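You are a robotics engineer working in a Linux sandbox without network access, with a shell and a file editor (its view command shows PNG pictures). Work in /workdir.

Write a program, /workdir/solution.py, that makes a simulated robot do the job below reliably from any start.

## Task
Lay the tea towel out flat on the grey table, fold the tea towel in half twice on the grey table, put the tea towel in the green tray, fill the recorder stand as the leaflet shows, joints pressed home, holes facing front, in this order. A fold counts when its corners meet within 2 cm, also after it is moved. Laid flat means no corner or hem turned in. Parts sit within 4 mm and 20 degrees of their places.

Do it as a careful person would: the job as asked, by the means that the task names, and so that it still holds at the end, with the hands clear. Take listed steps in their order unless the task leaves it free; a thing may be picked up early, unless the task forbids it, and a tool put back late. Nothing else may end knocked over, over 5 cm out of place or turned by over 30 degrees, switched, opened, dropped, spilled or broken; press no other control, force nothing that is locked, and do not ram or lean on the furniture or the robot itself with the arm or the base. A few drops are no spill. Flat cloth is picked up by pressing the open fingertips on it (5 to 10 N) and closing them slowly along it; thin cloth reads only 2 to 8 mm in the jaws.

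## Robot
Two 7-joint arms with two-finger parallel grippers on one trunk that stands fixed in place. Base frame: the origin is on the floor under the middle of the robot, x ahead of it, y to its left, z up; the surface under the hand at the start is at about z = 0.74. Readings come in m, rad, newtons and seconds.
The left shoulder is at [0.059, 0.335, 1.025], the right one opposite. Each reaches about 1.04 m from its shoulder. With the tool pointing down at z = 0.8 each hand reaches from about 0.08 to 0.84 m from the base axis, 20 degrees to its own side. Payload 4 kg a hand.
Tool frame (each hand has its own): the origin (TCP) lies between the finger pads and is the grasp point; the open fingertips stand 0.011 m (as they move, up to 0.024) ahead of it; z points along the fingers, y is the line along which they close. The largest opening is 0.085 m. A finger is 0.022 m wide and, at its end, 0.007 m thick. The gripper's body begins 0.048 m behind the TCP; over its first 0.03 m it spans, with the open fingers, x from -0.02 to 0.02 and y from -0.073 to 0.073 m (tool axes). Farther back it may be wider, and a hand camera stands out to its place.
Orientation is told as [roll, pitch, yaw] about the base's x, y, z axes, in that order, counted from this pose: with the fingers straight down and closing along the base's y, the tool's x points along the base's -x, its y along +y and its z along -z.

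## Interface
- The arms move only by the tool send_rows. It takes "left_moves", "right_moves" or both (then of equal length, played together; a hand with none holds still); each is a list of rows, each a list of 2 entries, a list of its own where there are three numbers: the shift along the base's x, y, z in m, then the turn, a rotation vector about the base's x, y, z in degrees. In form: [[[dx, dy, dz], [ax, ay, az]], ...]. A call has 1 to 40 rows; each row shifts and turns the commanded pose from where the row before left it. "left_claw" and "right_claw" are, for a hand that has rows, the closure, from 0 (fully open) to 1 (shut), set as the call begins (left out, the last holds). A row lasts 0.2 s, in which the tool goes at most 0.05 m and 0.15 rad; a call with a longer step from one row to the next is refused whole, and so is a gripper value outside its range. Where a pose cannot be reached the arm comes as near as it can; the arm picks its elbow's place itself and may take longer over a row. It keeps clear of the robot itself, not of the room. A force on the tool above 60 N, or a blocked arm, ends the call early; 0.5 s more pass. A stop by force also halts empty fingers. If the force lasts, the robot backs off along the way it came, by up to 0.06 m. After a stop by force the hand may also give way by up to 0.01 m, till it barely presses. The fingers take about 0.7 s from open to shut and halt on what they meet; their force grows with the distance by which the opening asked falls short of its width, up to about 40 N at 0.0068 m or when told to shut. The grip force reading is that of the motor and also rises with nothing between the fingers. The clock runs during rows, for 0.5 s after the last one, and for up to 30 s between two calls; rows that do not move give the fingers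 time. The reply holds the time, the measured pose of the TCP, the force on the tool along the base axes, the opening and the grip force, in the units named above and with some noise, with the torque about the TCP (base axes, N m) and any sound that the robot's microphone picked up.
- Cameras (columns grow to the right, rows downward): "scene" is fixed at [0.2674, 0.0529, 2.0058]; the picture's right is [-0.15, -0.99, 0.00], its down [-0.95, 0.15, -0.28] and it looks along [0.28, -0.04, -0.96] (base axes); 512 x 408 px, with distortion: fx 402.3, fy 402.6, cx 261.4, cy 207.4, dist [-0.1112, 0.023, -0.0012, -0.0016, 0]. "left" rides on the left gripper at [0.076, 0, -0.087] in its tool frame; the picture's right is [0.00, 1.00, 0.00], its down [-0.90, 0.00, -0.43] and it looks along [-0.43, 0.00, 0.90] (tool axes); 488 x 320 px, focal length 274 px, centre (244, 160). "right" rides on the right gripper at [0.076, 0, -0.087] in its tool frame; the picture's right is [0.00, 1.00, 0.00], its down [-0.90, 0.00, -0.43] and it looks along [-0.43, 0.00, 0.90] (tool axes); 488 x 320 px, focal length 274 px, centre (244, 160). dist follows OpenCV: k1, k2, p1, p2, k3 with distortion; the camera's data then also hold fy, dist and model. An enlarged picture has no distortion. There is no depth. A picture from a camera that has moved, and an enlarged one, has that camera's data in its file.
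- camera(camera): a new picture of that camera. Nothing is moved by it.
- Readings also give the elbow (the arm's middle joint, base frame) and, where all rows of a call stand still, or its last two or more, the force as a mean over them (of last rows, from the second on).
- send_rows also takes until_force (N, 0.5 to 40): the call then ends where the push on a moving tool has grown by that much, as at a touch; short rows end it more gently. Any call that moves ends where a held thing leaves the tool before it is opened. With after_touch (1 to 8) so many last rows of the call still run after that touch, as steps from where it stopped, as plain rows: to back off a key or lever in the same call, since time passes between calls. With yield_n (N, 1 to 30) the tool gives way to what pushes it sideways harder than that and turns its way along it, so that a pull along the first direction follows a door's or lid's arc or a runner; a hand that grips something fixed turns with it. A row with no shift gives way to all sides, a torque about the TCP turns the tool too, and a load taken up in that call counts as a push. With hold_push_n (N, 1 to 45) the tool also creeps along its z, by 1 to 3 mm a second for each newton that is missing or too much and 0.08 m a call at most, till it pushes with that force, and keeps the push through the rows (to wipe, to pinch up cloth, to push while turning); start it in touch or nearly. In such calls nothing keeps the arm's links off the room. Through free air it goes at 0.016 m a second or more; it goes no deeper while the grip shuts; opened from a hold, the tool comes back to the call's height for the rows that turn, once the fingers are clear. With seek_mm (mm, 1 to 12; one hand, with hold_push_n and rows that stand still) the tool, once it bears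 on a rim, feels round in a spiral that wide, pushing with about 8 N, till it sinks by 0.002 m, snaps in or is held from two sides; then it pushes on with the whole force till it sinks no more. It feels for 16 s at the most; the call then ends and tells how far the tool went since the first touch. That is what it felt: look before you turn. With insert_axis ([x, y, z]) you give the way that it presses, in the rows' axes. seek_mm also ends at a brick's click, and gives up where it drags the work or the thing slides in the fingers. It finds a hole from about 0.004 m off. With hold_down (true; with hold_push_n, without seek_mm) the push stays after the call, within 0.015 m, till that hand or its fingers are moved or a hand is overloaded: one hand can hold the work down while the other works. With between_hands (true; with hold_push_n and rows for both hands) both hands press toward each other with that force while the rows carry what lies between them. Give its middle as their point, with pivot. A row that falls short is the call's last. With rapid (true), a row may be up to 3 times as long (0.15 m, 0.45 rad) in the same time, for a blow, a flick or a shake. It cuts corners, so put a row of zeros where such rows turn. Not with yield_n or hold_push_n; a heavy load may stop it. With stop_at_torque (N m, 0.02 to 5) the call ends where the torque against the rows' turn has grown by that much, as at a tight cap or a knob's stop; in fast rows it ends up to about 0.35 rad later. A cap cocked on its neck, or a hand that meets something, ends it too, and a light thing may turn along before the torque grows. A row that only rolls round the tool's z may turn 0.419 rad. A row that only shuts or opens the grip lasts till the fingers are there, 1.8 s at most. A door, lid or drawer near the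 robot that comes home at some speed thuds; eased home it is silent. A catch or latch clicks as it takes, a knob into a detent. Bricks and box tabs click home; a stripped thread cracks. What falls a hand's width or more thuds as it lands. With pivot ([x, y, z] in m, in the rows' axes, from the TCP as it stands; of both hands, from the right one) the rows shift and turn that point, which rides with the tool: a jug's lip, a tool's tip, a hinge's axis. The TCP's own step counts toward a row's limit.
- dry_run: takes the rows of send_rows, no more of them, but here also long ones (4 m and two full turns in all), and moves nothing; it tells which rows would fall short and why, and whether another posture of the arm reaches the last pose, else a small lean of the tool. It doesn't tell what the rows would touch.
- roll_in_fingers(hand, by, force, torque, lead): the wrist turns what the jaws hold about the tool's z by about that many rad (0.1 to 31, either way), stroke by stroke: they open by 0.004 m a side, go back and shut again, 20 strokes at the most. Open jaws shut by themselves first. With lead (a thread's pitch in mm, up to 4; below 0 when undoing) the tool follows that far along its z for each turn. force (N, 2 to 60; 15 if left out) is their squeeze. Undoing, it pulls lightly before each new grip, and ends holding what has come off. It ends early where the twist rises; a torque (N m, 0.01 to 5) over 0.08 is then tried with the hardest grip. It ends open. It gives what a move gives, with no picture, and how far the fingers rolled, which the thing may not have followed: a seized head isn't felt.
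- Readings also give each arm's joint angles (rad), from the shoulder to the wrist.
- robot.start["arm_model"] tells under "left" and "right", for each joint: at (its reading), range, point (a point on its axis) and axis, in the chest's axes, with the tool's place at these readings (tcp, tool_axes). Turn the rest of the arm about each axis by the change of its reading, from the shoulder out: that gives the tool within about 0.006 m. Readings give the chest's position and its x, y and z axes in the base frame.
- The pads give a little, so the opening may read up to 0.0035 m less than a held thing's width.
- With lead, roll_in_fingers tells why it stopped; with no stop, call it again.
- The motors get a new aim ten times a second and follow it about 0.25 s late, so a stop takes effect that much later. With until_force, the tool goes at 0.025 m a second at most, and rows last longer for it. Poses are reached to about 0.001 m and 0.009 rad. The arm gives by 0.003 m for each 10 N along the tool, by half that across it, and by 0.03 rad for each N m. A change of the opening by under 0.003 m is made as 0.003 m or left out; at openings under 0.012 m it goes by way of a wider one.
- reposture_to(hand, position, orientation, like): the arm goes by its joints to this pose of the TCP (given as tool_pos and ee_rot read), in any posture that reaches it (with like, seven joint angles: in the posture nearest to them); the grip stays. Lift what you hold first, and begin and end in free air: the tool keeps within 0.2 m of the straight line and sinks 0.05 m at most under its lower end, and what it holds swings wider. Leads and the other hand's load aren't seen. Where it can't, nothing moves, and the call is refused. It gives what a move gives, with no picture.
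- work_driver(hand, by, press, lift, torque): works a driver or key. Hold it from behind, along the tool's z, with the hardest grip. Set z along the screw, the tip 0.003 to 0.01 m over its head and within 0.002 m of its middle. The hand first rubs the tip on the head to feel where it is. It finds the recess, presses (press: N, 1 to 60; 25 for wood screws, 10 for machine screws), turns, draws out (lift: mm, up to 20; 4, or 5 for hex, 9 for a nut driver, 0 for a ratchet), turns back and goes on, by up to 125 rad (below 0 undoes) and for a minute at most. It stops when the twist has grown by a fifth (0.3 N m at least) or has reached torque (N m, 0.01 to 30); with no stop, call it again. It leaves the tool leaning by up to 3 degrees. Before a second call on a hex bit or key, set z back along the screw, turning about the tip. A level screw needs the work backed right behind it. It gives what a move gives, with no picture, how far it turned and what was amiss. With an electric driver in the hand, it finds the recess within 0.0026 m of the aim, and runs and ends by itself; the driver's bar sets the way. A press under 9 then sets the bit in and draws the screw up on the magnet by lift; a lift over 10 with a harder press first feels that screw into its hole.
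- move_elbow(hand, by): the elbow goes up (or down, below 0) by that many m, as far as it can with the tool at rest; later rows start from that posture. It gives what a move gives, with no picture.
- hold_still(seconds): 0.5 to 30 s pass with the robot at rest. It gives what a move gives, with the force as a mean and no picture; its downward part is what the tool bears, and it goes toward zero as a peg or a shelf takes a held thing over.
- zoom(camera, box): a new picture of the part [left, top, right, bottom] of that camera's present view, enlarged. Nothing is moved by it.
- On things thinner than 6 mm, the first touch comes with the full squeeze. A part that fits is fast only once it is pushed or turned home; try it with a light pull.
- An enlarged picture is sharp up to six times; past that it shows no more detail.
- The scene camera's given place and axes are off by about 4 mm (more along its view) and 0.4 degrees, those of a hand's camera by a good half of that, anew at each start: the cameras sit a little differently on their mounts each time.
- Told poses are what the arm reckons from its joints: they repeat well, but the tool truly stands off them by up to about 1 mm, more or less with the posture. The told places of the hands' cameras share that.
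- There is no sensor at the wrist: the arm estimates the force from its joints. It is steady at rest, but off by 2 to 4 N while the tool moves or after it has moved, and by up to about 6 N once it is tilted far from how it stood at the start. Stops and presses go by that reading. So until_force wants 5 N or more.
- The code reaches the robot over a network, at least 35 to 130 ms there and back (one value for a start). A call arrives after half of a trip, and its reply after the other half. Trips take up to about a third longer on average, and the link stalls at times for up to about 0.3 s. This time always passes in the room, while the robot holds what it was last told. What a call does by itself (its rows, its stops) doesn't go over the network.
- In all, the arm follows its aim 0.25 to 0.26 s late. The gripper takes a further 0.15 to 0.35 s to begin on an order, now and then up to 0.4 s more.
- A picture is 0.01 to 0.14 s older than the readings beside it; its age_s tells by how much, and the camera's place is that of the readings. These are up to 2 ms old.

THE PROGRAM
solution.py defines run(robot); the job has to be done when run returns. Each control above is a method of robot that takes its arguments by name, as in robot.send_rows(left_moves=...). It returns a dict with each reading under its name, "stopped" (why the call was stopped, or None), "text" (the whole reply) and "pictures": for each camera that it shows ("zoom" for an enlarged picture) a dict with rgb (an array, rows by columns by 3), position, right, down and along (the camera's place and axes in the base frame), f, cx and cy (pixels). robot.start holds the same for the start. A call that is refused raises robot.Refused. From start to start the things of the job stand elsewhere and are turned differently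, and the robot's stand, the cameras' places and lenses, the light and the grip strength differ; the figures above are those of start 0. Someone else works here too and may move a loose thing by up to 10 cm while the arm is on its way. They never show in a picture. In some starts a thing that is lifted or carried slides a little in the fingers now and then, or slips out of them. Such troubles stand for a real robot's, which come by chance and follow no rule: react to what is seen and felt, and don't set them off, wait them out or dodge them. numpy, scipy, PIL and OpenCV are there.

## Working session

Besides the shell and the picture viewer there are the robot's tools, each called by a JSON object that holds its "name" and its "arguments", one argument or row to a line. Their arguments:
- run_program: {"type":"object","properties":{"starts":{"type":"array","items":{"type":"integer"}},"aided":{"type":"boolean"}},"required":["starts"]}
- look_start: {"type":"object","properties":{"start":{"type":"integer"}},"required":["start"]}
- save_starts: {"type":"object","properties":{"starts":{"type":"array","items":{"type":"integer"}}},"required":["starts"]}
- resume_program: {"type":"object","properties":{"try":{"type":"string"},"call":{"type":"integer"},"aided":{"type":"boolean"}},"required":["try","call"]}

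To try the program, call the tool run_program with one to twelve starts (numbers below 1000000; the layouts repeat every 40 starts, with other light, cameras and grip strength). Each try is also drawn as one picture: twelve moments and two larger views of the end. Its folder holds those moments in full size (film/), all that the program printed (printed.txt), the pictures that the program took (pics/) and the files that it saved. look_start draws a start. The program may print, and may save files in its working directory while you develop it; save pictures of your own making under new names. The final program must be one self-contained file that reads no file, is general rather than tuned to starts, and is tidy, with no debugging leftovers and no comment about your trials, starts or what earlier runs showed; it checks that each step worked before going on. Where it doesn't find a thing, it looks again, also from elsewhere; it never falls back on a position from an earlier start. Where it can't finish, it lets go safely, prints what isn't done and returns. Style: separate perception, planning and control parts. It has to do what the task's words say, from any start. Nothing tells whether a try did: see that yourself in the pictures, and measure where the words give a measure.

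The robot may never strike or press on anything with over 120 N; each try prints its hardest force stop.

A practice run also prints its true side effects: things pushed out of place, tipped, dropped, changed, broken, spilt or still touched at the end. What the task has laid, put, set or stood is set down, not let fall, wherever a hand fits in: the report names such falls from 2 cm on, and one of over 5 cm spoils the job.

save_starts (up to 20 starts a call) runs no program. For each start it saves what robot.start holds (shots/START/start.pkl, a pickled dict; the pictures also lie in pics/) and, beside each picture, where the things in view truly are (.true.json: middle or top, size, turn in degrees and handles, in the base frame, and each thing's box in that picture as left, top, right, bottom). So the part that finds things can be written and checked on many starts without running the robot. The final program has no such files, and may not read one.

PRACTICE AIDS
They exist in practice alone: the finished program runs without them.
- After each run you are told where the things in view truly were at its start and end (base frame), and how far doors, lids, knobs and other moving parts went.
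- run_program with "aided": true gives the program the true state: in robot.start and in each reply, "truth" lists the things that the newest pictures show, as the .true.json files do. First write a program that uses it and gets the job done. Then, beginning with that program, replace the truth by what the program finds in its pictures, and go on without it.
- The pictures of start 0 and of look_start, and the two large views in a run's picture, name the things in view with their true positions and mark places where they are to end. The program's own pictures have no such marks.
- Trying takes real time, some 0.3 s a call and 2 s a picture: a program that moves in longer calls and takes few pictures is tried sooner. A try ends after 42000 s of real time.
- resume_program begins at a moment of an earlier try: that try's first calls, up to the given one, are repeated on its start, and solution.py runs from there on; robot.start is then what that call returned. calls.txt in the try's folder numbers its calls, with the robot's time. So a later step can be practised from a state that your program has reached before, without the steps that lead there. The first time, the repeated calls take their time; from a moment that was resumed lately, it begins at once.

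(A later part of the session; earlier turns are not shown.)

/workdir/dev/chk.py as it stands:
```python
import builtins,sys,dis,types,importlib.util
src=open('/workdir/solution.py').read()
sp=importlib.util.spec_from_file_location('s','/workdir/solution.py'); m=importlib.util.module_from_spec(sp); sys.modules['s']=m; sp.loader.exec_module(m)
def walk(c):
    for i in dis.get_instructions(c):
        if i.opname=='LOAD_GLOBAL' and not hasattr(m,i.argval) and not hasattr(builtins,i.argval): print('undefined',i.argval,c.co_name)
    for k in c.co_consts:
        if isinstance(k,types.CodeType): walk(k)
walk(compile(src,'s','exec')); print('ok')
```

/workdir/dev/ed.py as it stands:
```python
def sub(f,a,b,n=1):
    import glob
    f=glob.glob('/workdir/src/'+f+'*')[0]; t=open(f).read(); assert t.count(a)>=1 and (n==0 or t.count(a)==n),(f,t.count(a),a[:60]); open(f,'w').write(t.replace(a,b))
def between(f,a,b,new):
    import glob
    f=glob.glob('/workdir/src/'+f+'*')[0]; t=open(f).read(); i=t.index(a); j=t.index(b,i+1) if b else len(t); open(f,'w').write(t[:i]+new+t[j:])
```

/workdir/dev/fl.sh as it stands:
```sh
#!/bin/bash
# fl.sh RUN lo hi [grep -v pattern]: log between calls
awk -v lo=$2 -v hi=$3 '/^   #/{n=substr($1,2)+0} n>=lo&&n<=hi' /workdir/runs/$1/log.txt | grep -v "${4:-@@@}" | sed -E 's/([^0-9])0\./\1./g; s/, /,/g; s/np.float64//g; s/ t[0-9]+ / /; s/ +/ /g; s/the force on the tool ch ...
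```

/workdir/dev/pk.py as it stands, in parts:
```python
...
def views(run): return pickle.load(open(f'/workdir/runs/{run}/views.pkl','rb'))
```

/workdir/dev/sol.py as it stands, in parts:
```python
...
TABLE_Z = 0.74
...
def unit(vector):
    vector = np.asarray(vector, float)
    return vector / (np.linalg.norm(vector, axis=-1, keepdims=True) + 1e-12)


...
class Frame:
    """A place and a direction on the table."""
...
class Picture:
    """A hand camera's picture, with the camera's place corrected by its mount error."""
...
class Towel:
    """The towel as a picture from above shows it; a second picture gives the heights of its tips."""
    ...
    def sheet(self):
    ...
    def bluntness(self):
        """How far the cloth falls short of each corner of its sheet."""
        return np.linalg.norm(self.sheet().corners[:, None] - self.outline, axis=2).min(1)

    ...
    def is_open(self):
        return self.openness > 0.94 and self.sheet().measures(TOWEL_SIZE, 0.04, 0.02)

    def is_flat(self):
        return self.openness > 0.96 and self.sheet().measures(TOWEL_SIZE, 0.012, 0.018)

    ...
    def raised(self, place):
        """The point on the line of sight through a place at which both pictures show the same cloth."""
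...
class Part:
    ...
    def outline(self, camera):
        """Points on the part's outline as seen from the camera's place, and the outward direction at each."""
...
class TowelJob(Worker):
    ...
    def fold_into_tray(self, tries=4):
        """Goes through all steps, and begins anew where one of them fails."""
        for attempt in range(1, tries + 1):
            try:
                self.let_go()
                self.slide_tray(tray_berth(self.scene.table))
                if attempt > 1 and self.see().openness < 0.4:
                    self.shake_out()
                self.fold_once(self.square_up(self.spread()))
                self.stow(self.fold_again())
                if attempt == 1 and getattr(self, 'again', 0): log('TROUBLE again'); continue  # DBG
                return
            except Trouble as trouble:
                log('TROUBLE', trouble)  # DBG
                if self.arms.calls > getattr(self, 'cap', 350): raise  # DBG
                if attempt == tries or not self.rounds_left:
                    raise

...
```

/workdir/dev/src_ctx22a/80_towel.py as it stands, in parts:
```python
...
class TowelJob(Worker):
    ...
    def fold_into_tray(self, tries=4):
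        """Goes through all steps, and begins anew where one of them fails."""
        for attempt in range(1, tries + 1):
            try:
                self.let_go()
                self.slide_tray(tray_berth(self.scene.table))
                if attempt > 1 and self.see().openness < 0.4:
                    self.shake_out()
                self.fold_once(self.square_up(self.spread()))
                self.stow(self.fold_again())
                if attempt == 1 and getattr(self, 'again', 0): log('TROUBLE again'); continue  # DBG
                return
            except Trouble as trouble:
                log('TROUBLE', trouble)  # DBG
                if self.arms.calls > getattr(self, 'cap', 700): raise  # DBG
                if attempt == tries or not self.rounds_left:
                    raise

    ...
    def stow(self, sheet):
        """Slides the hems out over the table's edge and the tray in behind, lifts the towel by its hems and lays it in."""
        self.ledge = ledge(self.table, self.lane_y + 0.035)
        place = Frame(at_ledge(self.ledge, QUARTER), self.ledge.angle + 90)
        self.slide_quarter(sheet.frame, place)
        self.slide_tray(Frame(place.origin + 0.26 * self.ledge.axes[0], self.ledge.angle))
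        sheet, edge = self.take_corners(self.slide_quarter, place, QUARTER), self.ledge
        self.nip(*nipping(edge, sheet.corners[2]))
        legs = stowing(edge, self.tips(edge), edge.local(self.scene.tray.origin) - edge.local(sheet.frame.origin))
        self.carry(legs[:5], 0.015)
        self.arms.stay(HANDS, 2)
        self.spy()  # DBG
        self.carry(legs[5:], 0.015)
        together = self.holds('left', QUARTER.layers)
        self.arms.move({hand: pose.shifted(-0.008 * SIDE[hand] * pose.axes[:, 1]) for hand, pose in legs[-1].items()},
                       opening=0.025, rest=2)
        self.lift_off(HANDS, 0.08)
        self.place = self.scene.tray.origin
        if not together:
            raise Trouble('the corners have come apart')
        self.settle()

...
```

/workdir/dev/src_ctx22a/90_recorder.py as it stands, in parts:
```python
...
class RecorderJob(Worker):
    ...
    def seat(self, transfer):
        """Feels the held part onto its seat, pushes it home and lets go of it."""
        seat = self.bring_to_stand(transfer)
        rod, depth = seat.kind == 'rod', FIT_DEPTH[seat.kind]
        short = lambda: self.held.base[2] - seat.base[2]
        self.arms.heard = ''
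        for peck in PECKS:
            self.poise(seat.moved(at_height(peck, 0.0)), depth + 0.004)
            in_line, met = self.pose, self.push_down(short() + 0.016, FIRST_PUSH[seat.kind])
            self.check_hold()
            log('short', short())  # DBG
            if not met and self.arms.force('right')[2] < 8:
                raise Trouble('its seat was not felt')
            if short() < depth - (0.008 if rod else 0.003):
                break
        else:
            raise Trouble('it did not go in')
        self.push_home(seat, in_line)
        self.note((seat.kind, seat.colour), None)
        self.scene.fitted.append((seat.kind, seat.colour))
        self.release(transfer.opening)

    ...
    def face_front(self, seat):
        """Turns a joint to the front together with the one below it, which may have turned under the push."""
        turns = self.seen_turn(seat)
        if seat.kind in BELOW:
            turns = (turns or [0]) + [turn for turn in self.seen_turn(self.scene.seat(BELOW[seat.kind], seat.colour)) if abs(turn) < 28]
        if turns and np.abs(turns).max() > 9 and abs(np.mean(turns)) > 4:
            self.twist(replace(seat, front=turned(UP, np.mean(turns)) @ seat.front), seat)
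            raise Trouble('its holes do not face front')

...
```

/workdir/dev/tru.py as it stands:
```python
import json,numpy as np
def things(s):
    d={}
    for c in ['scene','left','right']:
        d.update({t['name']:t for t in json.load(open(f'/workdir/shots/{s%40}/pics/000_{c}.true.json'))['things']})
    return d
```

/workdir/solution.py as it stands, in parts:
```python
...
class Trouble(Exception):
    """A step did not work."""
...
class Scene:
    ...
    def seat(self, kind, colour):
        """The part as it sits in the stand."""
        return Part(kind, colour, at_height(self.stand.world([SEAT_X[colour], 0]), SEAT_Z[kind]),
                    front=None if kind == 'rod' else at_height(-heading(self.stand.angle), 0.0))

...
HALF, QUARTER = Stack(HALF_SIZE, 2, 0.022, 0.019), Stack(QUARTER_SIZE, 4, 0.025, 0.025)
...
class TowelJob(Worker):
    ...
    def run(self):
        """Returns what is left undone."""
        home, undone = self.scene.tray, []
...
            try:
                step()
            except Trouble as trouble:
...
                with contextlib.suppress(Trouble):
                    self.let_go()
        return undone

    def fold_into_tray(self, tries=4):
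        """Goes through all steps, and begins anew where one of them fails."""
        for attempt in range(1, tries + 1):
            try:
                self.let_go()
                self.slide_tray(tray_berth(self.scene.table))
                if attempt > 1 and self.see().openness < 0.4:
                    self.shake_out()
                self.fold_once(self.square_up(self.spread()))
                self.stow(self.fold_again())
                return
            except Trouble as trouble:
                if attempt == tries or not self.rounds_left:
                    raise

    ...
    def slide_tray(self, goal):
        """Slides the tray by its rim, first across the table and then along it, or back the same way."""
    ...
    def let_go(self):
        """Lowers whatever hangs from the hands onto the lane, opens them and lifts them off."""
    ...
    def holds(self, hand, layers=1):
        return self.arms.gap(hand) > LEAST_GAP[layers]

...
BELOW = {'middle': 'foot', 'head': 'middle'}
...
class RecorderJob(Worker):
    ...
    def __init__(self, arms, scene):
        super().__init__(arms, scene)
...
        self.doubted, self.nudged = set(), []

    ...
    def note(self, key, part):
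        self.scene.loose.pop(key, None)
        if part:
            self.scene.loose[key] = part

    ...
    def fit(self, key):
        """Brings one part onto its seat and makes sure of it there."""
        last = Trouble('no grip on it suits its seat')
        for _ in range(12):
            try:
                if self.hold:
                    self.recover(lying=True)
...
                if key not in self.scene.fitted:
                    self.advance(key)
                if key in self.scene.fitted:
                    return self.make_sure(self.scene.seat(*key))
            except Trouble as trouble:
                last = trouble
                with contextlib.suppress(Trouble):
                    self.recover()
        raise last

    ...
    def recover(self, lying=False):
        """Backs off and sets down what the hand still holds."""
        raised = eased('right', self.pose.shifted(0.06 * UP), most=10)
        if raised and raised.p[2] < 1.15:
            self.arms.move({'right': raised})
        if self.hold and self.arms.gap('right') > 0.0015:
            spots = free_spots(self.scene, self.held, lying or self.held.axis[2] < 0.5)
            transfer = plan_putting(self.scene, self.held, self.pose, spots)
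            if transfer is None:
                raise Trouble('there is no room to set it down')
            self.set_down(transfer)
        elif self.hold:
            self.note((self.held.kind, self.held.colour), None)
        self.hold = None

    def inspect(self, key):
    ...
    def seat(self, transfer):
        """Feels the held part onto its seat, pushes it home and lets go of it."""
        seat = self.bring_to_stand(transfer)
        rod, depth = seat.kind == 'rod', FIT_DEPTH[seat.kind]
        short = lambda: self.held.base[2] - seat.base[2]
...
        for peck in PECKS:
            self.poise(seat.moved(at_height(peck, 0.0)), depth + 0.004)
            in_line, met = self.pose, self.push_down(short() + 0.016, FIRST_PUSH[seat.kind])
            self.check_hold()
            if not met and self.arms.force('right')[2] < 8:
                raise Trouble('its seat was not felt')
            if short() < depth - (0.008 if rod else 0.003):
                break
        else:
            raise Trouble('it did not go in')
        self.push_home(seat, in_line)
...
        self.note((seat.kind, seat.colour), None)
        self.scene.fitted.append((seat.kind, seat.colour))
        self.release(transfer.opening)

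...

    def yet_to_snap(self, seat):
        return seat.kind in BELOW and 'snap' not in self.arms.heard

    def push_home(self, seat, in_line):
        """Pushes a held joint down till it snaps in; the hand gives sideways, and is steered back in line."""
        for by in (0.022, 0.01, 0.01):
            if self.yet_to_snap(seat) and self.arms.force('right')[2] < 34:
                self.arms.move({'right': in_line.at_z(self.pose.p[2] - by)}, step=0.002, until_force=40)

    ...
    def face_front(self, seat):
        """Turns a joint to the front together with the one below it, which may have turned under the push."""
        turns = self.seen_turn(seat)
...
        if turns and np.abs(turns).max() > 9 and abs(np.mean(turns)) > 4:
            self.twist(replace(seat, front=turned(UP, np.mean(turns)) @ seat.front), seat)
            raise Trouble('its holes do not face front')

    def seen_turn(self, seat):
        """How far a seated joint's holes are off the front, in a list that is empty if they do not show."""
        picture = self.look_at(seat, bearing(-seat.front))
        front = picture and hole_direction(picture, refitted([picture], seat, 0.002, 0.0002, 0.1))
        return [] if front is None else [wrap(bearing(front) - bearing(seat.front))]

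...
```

```bash
cd /workdir/dev; cat lay.py | head -40; cat b.sh; cat build.py; cat k.sh; cat tq.py
```

```text
import sys,glob; sys.path.insert(0,'/workdir/dev')
import sol; from sol import *
from tru import things
sol.log=lambda *a:None
def layout(s):
    st=[f for f in sorted(glob.glob('/workdir/runs/*/state.pkl')) if int(f.split('start')[1].split('/')[0])%40==s and int(f.split('/')[3][:3])>=90]
    if st: return Scene(*[Frame(*f) for f in pickle.load(open(st[-1],'rb'))[2]])
    T=things(s); F=lambda n,a=90:Frame(np.array((T[n].get('centre') or T[n]['top'])[:2]),wrap(T[n]['yaw']+a))
    lf=[n for n in T if 'leaf' in n]
    if not {'grey table','recorder stand','drying board'}<=set(T) or not lf: return None
    return Scene(F('grey table'),Frame(np.array([.6,.35]),0),F(lf[0]),F('recorder stand'),F('drying board'))
if __name__=='__main__':
  for s in range(40):
    sc=layout(s)
    if not sc: print(s,'-',end=' | '); continue
    T=sc.table; lane=towel_lane(sc); b=lane.local(tray_berth(T).origin)
    ys=[T.local(f.corners(z))[:,1].max() for f,z in ((sc.stand,STAND_SIZE),(sc.leaflet,LEAFLET_SIZE+.02),(sc.board,BOARD_SIZE+.08))]
    print(s,'x%d a%d'%(100*lane.origin[0],T.angle),'slb'[np.argmax(ys)],'y%d'%(100*T.local(lane.origin)[1]),'tray %d gap %d'%(100*(b[0]-.14),100*(b[1]-.1125-.146)),end=' | ' if s%3<2 else '\n')
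#!/bin/bash
cd /workdir; cat dev/xr.py dev/$1.py > /tmp/x.py; python dev/build.py dev /tmp/x.py; python -m py_compile solution.py
import glob,sys
t=''.join(open(f).read() for f in sorted(glob.glob('/workdir/src/*.py')))
open('/workdir/dev/sol.py','w').write(t)
if 'final' in sys.argv: t=''.join(l for l in t.splitlines(True) if not l.rstrip().endswith('# DBG'))
if 'final' in sys.argv or 'dev' in sys.argv:
    if 'dev' in sys.argv and len(sys.argv)>2: t+=open(sys.argv[2]).read()
    open('/workdir/solution.py','w').write(t.rstrip()+'\n')
#!/bin/bash
# k.sh RUN lo hi: compact calls + changed corners
W=${W:-200} /workdir/dev/fl.sh $1 $2 $3 | grep -v "^ elbow" | sed 's/ e\[[^]]*\]//g; s/ F\[[^]]*\]//g; s/ l[01]@-\?[0-9]*//g' | awk '/^ #/{if(p)print p; p=$0; next} $1=="C"{ if ($0!=last) print p $0; p=""; last=$0; next} {print}'
"""one line per towel run: tq.py PREFIX"""
import sys,glob,re
for d in sorted(sum((glob.glob(f'/workdir/runs/{p}*') for p in sys.argv[1:]),[])):
    L=open(d+'/log.txt').read().splitlines(); o=[];n=''; last=''
    for i,l in enumerate(L):
        s=l.strip()
        if s.startswith('NOTE [') : break
        if s.startswith('#'): n=s.split()[0]
        elif s.startswith('SEE'):
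            A=float(s.split()[2])/.1139; last='%d'%round(100*A)
            if A>.96 and not any(x.startswith('HEM') for x in L[i+1:i+8]): o.append('FLAT%s(%s)'%(n,L[i+1].split()[2] if L[i+1].startswith('TRUE') else ''))
            if .2<A<.29 and not any(x.startswith('HEM') for x in L[i+1:i+8]) and L[i+1:] and L[i+1].startswith('TRUE') and any('FLAT' in x for x in o): o.append('Q%d'%max(eval(L[i+1][L[i+1].index('['):])))
        elif s.startswith('HEM ->'): a=s.split(); o.append(last+('F' if a[2]=='1' else 'N')+a[3][:4])
        elif s.startswith(('TROUBLE','SHORT')) or 'Error' in s or 'Trouble:' in s: o.append(n+' '+re.sub(r'TROUBLE|stopped in row \d+|; the com.*','',s)[:70])
    k=int(d.split('start')[1]); print(k,'L%d'%(k%40),*o,'end',n)
```

```bash
cd /workdir/dev; cp -r ../src src_ctx22a; cat > /tmp/e1.py <<'EOF'
import sys; sys.path.insert(0,'/workdir/dev')
from ed import *
sub('80',"'cap', 700","'cap', 350",2)
sub('80',"""        together = self.holds('left', QUARTER.layers)
""","")
sub('80',"""        if not together:
            raise Trouble('the corners have come apart')
""","")
between('80',"""        home, undone = self.scene.tray,""","    def fold_into_tray","""        home, undone = self.scene.tray, []
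        for step, lack in ((self.fold_into_tray, 'the towel does not lie folded in the tray'),
                           (lambda: self.slide_tray(home), 'the tray is not back in its place')):
            try:
                step()
            except Trouble as trouble:
                undone.append(f'{lack} ({trouble})')
                with contextlib.suppress(Trouble):
                    self.let_go()
        return undone

""")
sub('90',"""        self.hold = None
        self.doubted,""","""        self.hold = self.jostled = None
        self.doubted,""")
sub('90',"""                    self.recover(lying=True)
""","""                    self.recover(lying=True)
                if self.jostled:
                    jostled, self.jostled = self.jostled, None
                    self.face_front(jostled)
""")
sub('90',"""        self.arms.heard = ''
        for peck""","""        self.arms.heard, self.jostled = '', self.below(seat)
        for peck""")
sub('90',"""        self.push_home(seat, in_line)
        self.note(""","""        self.push_home(seat, in_line)
        self.jostled = None
        self.note(""")
sub('90',"""    def yet_to_snap(self, seat):""","""    def below(self, seat):
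        return self.scene.seat(BELOW[seat.kind], seat.colour) if seat.kind in BELOW else None

    def yet_to_snap(self, seat):""")
sub('90',"""        if seat.kind in BELOW:
            turns = (turns or [0]) + [turn for turn in self.seen_turn(self.scene.seat(BELOW[seat.kind], seat.colour)) if abs(turn) < 28]
""","""        if self.below(seat):
            turns = (turns or [0]) + [turn for turn in self.seen_turn(self.below(seat)) if abs(turn) < 28]
""")
EOF
python /tmp/e1.py && cd .. && python dev/build.py final && python dev/chk.py; cp solution.py dev/final_22a.py; grep -h "^front" runs/110_start*/log.txt | awk '{print $3,$4,$5,$6}' | python -c "
import sys,numpy as np
R=[l.split() for l in sys.stdin]
for k in ('foot','middle','head'):
    r=[x for x in R if x[0]==k]; ok=[(float(x[2]),float(x[3])) for x in r if x[2]!='False']
    e=np.array([a-b for a,b in ok]); print(k,len(r),len(ok),'err sd',e[np.abs(e)<15].std().round(1),'outliers',[(round(a),round(b)) for a,b in ok if abs(a-b)>10], 'big true',[(round(a),round(b)) for a,b in ok if abs(b)>15])
"
```

```text
ok
foot 74 74 err sd 0.6 outliers [] big true [(-18, -18)]
middle 72 72 err sd 0.9 outliers [] big true [(-50, -52)]
head 36 36 err sd 1.0 outliers [] big true []
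```

```bash
cd /workdir/dev; cat > t60.py <<'EOF'
"""heights of the tips of an open towel: two-view estimate against truth"""
from lay import *; from pk import *
import os
for d in sorted(glob.glob('/workdir/runs/110_*')+glob.glob('/workdir/runs/108_*')):
    if not os.path.exists(d+'/views.pkl'): continue
    V=views(d.split('/')[-1])
    for a,b in zip(V,V[1:]):
        T=a['truth'].get('tea towel')
        if not T or a['hand']!='left' or b['hand']!='left' or b['call']-a['call']!=2 or T['lies_open']<.93 or a['call']<20: continue
        P=[Picture(v,v['mount'],v['grey']) for v in (a,b)]
        C=np.array(T['own_corners'])
        t=Towel([P[0]],Frame(C.mean(0)[:2],0),P[1])
        if not t.is_open(): continue
        s=t.sheet(); out=[]
        for c in s.corners:
            tip=t.outline[np.argmin(np.linalg.norm(t.outline-c,axis=1))]
            p=t.raised(tip+.005*unit(t.centre-tip)); k=np.argmin(np.linalg.norm(C[:,:2]-c,axis=1))
            out.append('%2d/%2d'%(round(1000*(p[2]-TABLE_Z)),round(1000*(C[k,2]-.74))))
        print(d[-12:],a['call'],t.is_flat(),*out,(1000*t.bluntness()).round(),flush=True)
EOF
timeout 250 python t60.py; cd ../runs; for d in 108_* 110_* 10[0-4]_*; do [ -f $d/log.txt ] && awk -v d=$d '/^ *C /{c=$0} /^FLAT/{print d, c; exit}' $d/log.txt; done | python -c "
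import sys,re
for l in sys.stdin:
    n=re.findall(r'\[(-?\d+), (-?\d+), (-?\d+)\]',l)
    if len(n)==4:
        n=sorted([tuple(map(int,x)) for x in n]); print(l.split()[0][:3],l.split()[0][9:],'near',[x[2] for x in sorted(n[:2],key=lambda x:-x[1])],'far',[x[2] for x in sorted(n[2:],key=lambda x:-x[1])],end=' | ')
"
```

```text
108_start201 322 True 20/20  8/ 1  0/ 4  2/ 1 [1. 2. 1. 4.]
108_start204 139 True  0/ 6  0/ 1  0/ 5  2/ 1 [3. 3. 1. 6.]
108_start205 169 False  0/12  0/-12  0/ 2  0/ 1 [10. 14. 18.  2.]
108_start205 171 False  0/12  0/-12  0/ 2  0/ 1 [10. 14. 15.  3.]
108_start207 89 True  2/ 1  0/ 1 34/ 4  4/ 1 [5. 2. 4. 1.]
108_start208 401 False  4/ 2  0/ 1  0/ 6 20/ 1 [10.  3.  1. 13.]
108_start208 419 False  2/ 2  0/ 1 16/ 6  0/ 1 [10.  4.  1. 12.]
108_start208 430 False  2/ 2  4/ 1  0/ 6 12/ 1 [10.  3.  0.  9.]
108_start208 432 False  2/ 2 28/ 1  4/ 6 12/ 1 [10.  3.  0.  9.]
108_start208 441 False  2/ 2  0/ 1  4/ 6  8/ 1 [8. 5. 1. 9.]
108_start208 483 False  2/ 3  0/ 1  4/ 6  4/ 1 [9. 3. 0. 6.]
108_start208 494 True  4/ 3  2/ 1 34/ 6 28/ 1 [7. 2. 1. 6.]
108_start208 503 True  0/ 3  0/ 1 16/ 6  0/ 1 [7. 3. 0. 7.]
108_start208 521 True 18/ 3 12/ 1  2/ 6  0/ 1 [9. 3. 1. 6.]
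108_start209 148 False  0/ 1  0/ 1  2/ 1  4/ 1 [13.  7.  3.  3.]
108_start212 160 False  2/ 4  0/ 1  6/ 8  0/ 1 [1. 2. 1. 6.]
110_start288 137 False  6/ 6  4/ 1  0/ 4  6/ 1 [6. 1. 3. 4.]
110_start288 139 False  4/ 6  6/ 1  2/ 4  0/ 1 [5. 2. 3. 5.]
110_start288 150 True 18/ 6  0/ 1  0/ 3 30/ 1 [4. 1. 1. 4.]
110_start288 162 True  8/ 6  0/ 1  0/ 3  6/ 1 [3. 1. 1. 3.]
110_start292 95 False  0/ 1  6/ 1  0/ 4  0/ 1 [5. 7. 5. 5.]
110_start293 143 False  8/12 14/ 1  4/ 2  6/ 1 [10.  9.  7.  4.]
110_start293 145 False  2/12  4/ 1  2/ 2  2/ 1 [11.  9.  7.  5.]
110_start293 156 False  0/12 24/ 1  2/ 3  0/ 1 [10.  5.  4.  2.]
110_start297 453 False  6/ 3  2/ 1 10/14  0/ 1 [ 2.  1. 13.  6.]
110_start297 455 False  4/ 3  0/ 1 14/14  2/ 1 [ 2. 10. 11.  6.]
110_start297 466 False  4/ 4  0/ 1  2/10  0/ 1 [ 1. 11.  1.  5.]
110_start297 482 False  4/ 4  4/ 1 10/ 9  2/ 1 [ 0. 11.  1.  5.]
110_start297 510 False 36/ 5  4/ 4  0/ 2  2/ 1 [11. 15.  8.  4.]
110_start297 512 False  4/ 5  8/ 4  2/ 2  4/ 1 [ 6. 14.  8.  3.]
110_start297 523 True  8/ 5 32/ 1 38/ 3  0/ 1 [3. 7. 2. 3.]
110_start299 109 True 38/ 5  0/ 1  0/ 3  2/ 1 [2. 0. 2. 0.]
110_start310 112 False 10/ 5  0/ 1 12/ 3 12/ 1 [ 1.  3.  4. 10.]
110_start313 116 False  0/ 1  2/ 1  4/ 6  2/ 1 [10.  9. 21.  4.]
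110_start313 130 True 46/ 1  0/ 1  2/ 5 14/ 1 [9. 8. 4. 1.]
110_start313 139 True 10/ 1  0/ 1  0/ 5 18/ 1 [8. 8. 1. 1.]
110_start313 148 True  2/ 1 20/ 1 14/ 5 12/ 1 [8. 8. 1. 1.]
110_start313 157 True  0/ 1  0/ 1  2/ 5  2/ 1 [9. 8. 1. 1.]
110_start313 166 True 12/ 1  0/ 1  2/ 5  2/ 1 [8. 8. 1. 1.]
108 201 near [1, 4] far [20, 1] | 108 203 near [2, 1] far [2, 1] | 108 204 near [1, 5] far [6, 1] | 108 205 near [1, 2] far [9, 1] | 108 206 near [11, 6] far [2, 1] | 108 207 near [1, 4] far [1, 1] | 108 208 near [1, 6] far [3, 1] | 108 209 near [1, 1] far [5, 1] | 108 210 near [1, 5] far [3, 1] | 108 211 near [1, 3] far [6, 5] | 108 212 near [1, 8] far [5, 1] | 110 280 near [2, 17] far [6, 1] | 110 281 near [1, 3] far [1, 1] | 110 285 near [11, 2] far [11, 1] | 110 288 near [1, 3] far [6, 1] | 110 292 near [1, 4] far [2, 2] | 110 293 near [1, 2] far [11, 1] | 110 294 near [1, 3] far [5, 1] | 110 297 near [1, 7] far [8, 8] | 110 299 near [1, 3] far [5, 1] | 110 310 near [1, 3] far [5, 1] | 110 313 near [1, 5] far [1, 1] | 110 317 near [1, 1] far [3, 1] | 100 160 near [4, 12] far [19, 1] | 100 162 near [1, 5] far [10, 5] | 100 173 near [12, 2] far [9, 1] | 100 174 near [1, 4] far [7, 2] | 100 177 near [5, 5] far [8, 4] | 100 182 near [1, 1] far [6, 1] | 100 189 near [1, 4] far [6, 1] | 100 190 near [1, 2] far [6, 1] | 100 196 near [1, 3] far [3, 2] | 100 197 near [1, 1] far [15, 1] | 100 199 near [1, 6] far [2, 1] | 
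```

```bash
cd /workdir && diff dev/final_21a.py solution.py; grep -n "DBG\|truth\|pickle\|log(\|open(" solution.py | head; python -m py_compile solution.py && echo compiled
```

```text
2023,2032c2023,2032
<         home, undone = self.scene.tray, ['the towel does not lie folded in the tray', 'the tray is not back in its place']
<         try:
<             self.fold_into_tray()
<             undone.pop(0)
<             self.slide_tray(home)
<         except Trouble as trouble:
<             with contextlib.suppress(Trouble):
<                 self.let_go()
<             return [f'{" and ".join(undone)} ({trouble})']
<         return []
---
>         home, undone = self.scene.tray, []
>         for step, lack in ((self.fold_into_tray, 'the towel does not lie folded in the tray'),
>                            (lambda: self.slide_tray(home), 'the tray is not back in its place')):
>             try:
>                 step()
>             except Trouble as trouble:
>                 undone.append(f'{lack} ({trouble})')
>                 with contextlib.suppress(Trouble):
>                     self.let_go()
>         return undone
2452d2451
<         together = self.holds('left', QUARTER.layers)
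2457,2458d2455
<         if not together:
<             raise Trouble('the corners have come apart')
2501c2498
<         self.hold = None
---
>         self.hold = self.jostled = None
2590a2588,2590
>                 if self.jostled:
>                     jostled, self.jostled = self.jostled, None
>                     self.face_front(jostled)
2776c2776
<         self.arms.heard = ''
---
>         self.arms.heard, self.jostled = '', self.below(seat)
2787a2788
>         self.jostled = None
2791a2793,2795
>     def below(self, seat):
>         return self.scene.seat(BELOW[seat.kind], seat.colour) if seat.kind in BELOW else None
> 
2810,2814c2814,2829
<             picture = self.look_at(seat, bearing(-seat.front))
<             front = picture and hole_direction(picture, refitted([picture], seat, 0.002, 0.0002, 0.1))
<             if front is not None and abs(wrap(bearing(front) - bearing(seat.front))) > 10:
<                 self.twist(replace(seat, front=front), seat)
<                 raise Trouble('its holes do not face front')
---
>             self.face_front(seat)
> 
>     def face_front(self, seat):
>         """Turns a joint to the front together with the one below it, which may have turned under the push."""
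>         turns = self.seen_turn(seat)
>         if self.below(seat):
>             turns = (turns or [0]) + [turn for turn in self.seen_turn(self.below(seat)) if abs(turn) < 28]
>         if turns and np.abs(turns).max() > 9 and abs(np.mean(turns)) > 4:
>             self.twist(replace(seat, front=turned(UP, np.mean(turns)) @ seat.front), seat)
>             raise Trouble('its holes do not face front')
> 
>     def seen_turn(self, seat):
>         """How far a seated joint's holes are off the front, in a list that is empty if they do not show."""
>         picture = self.look_at(seat, bearing(-seat.front))
>         front = picture and hole_direction(picture, refitted([picture], seat, 0.002, 0.0002, 0.1))
>         return [] if front is None else [wrap(bearing(front) - bearing(seat.front))]
163:    return np.log(cv2.GaussianBlur(rgb.astype(np.float32), (0, 0), 0.6) + 6)
506:    def is_open(self):
1338:    def ends_open(self, towel, lane):
1343:        return self.ends_open(towel, lane) and self.place_on(lane)[0] < hem_line(lane) + 0.07
2199:            in_vain = in_vain + 1 if towel.is_open() and in_vain < 2 else 0
2231:        opened, farthest = hem.ends_open(towel, lane), hem_line(lane)
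2275:            legs = towel.is_open() and towel.bluntness()[corner] > least and ironing(towel.sheet(), corner, self.scene.obstacles())
compiled
```

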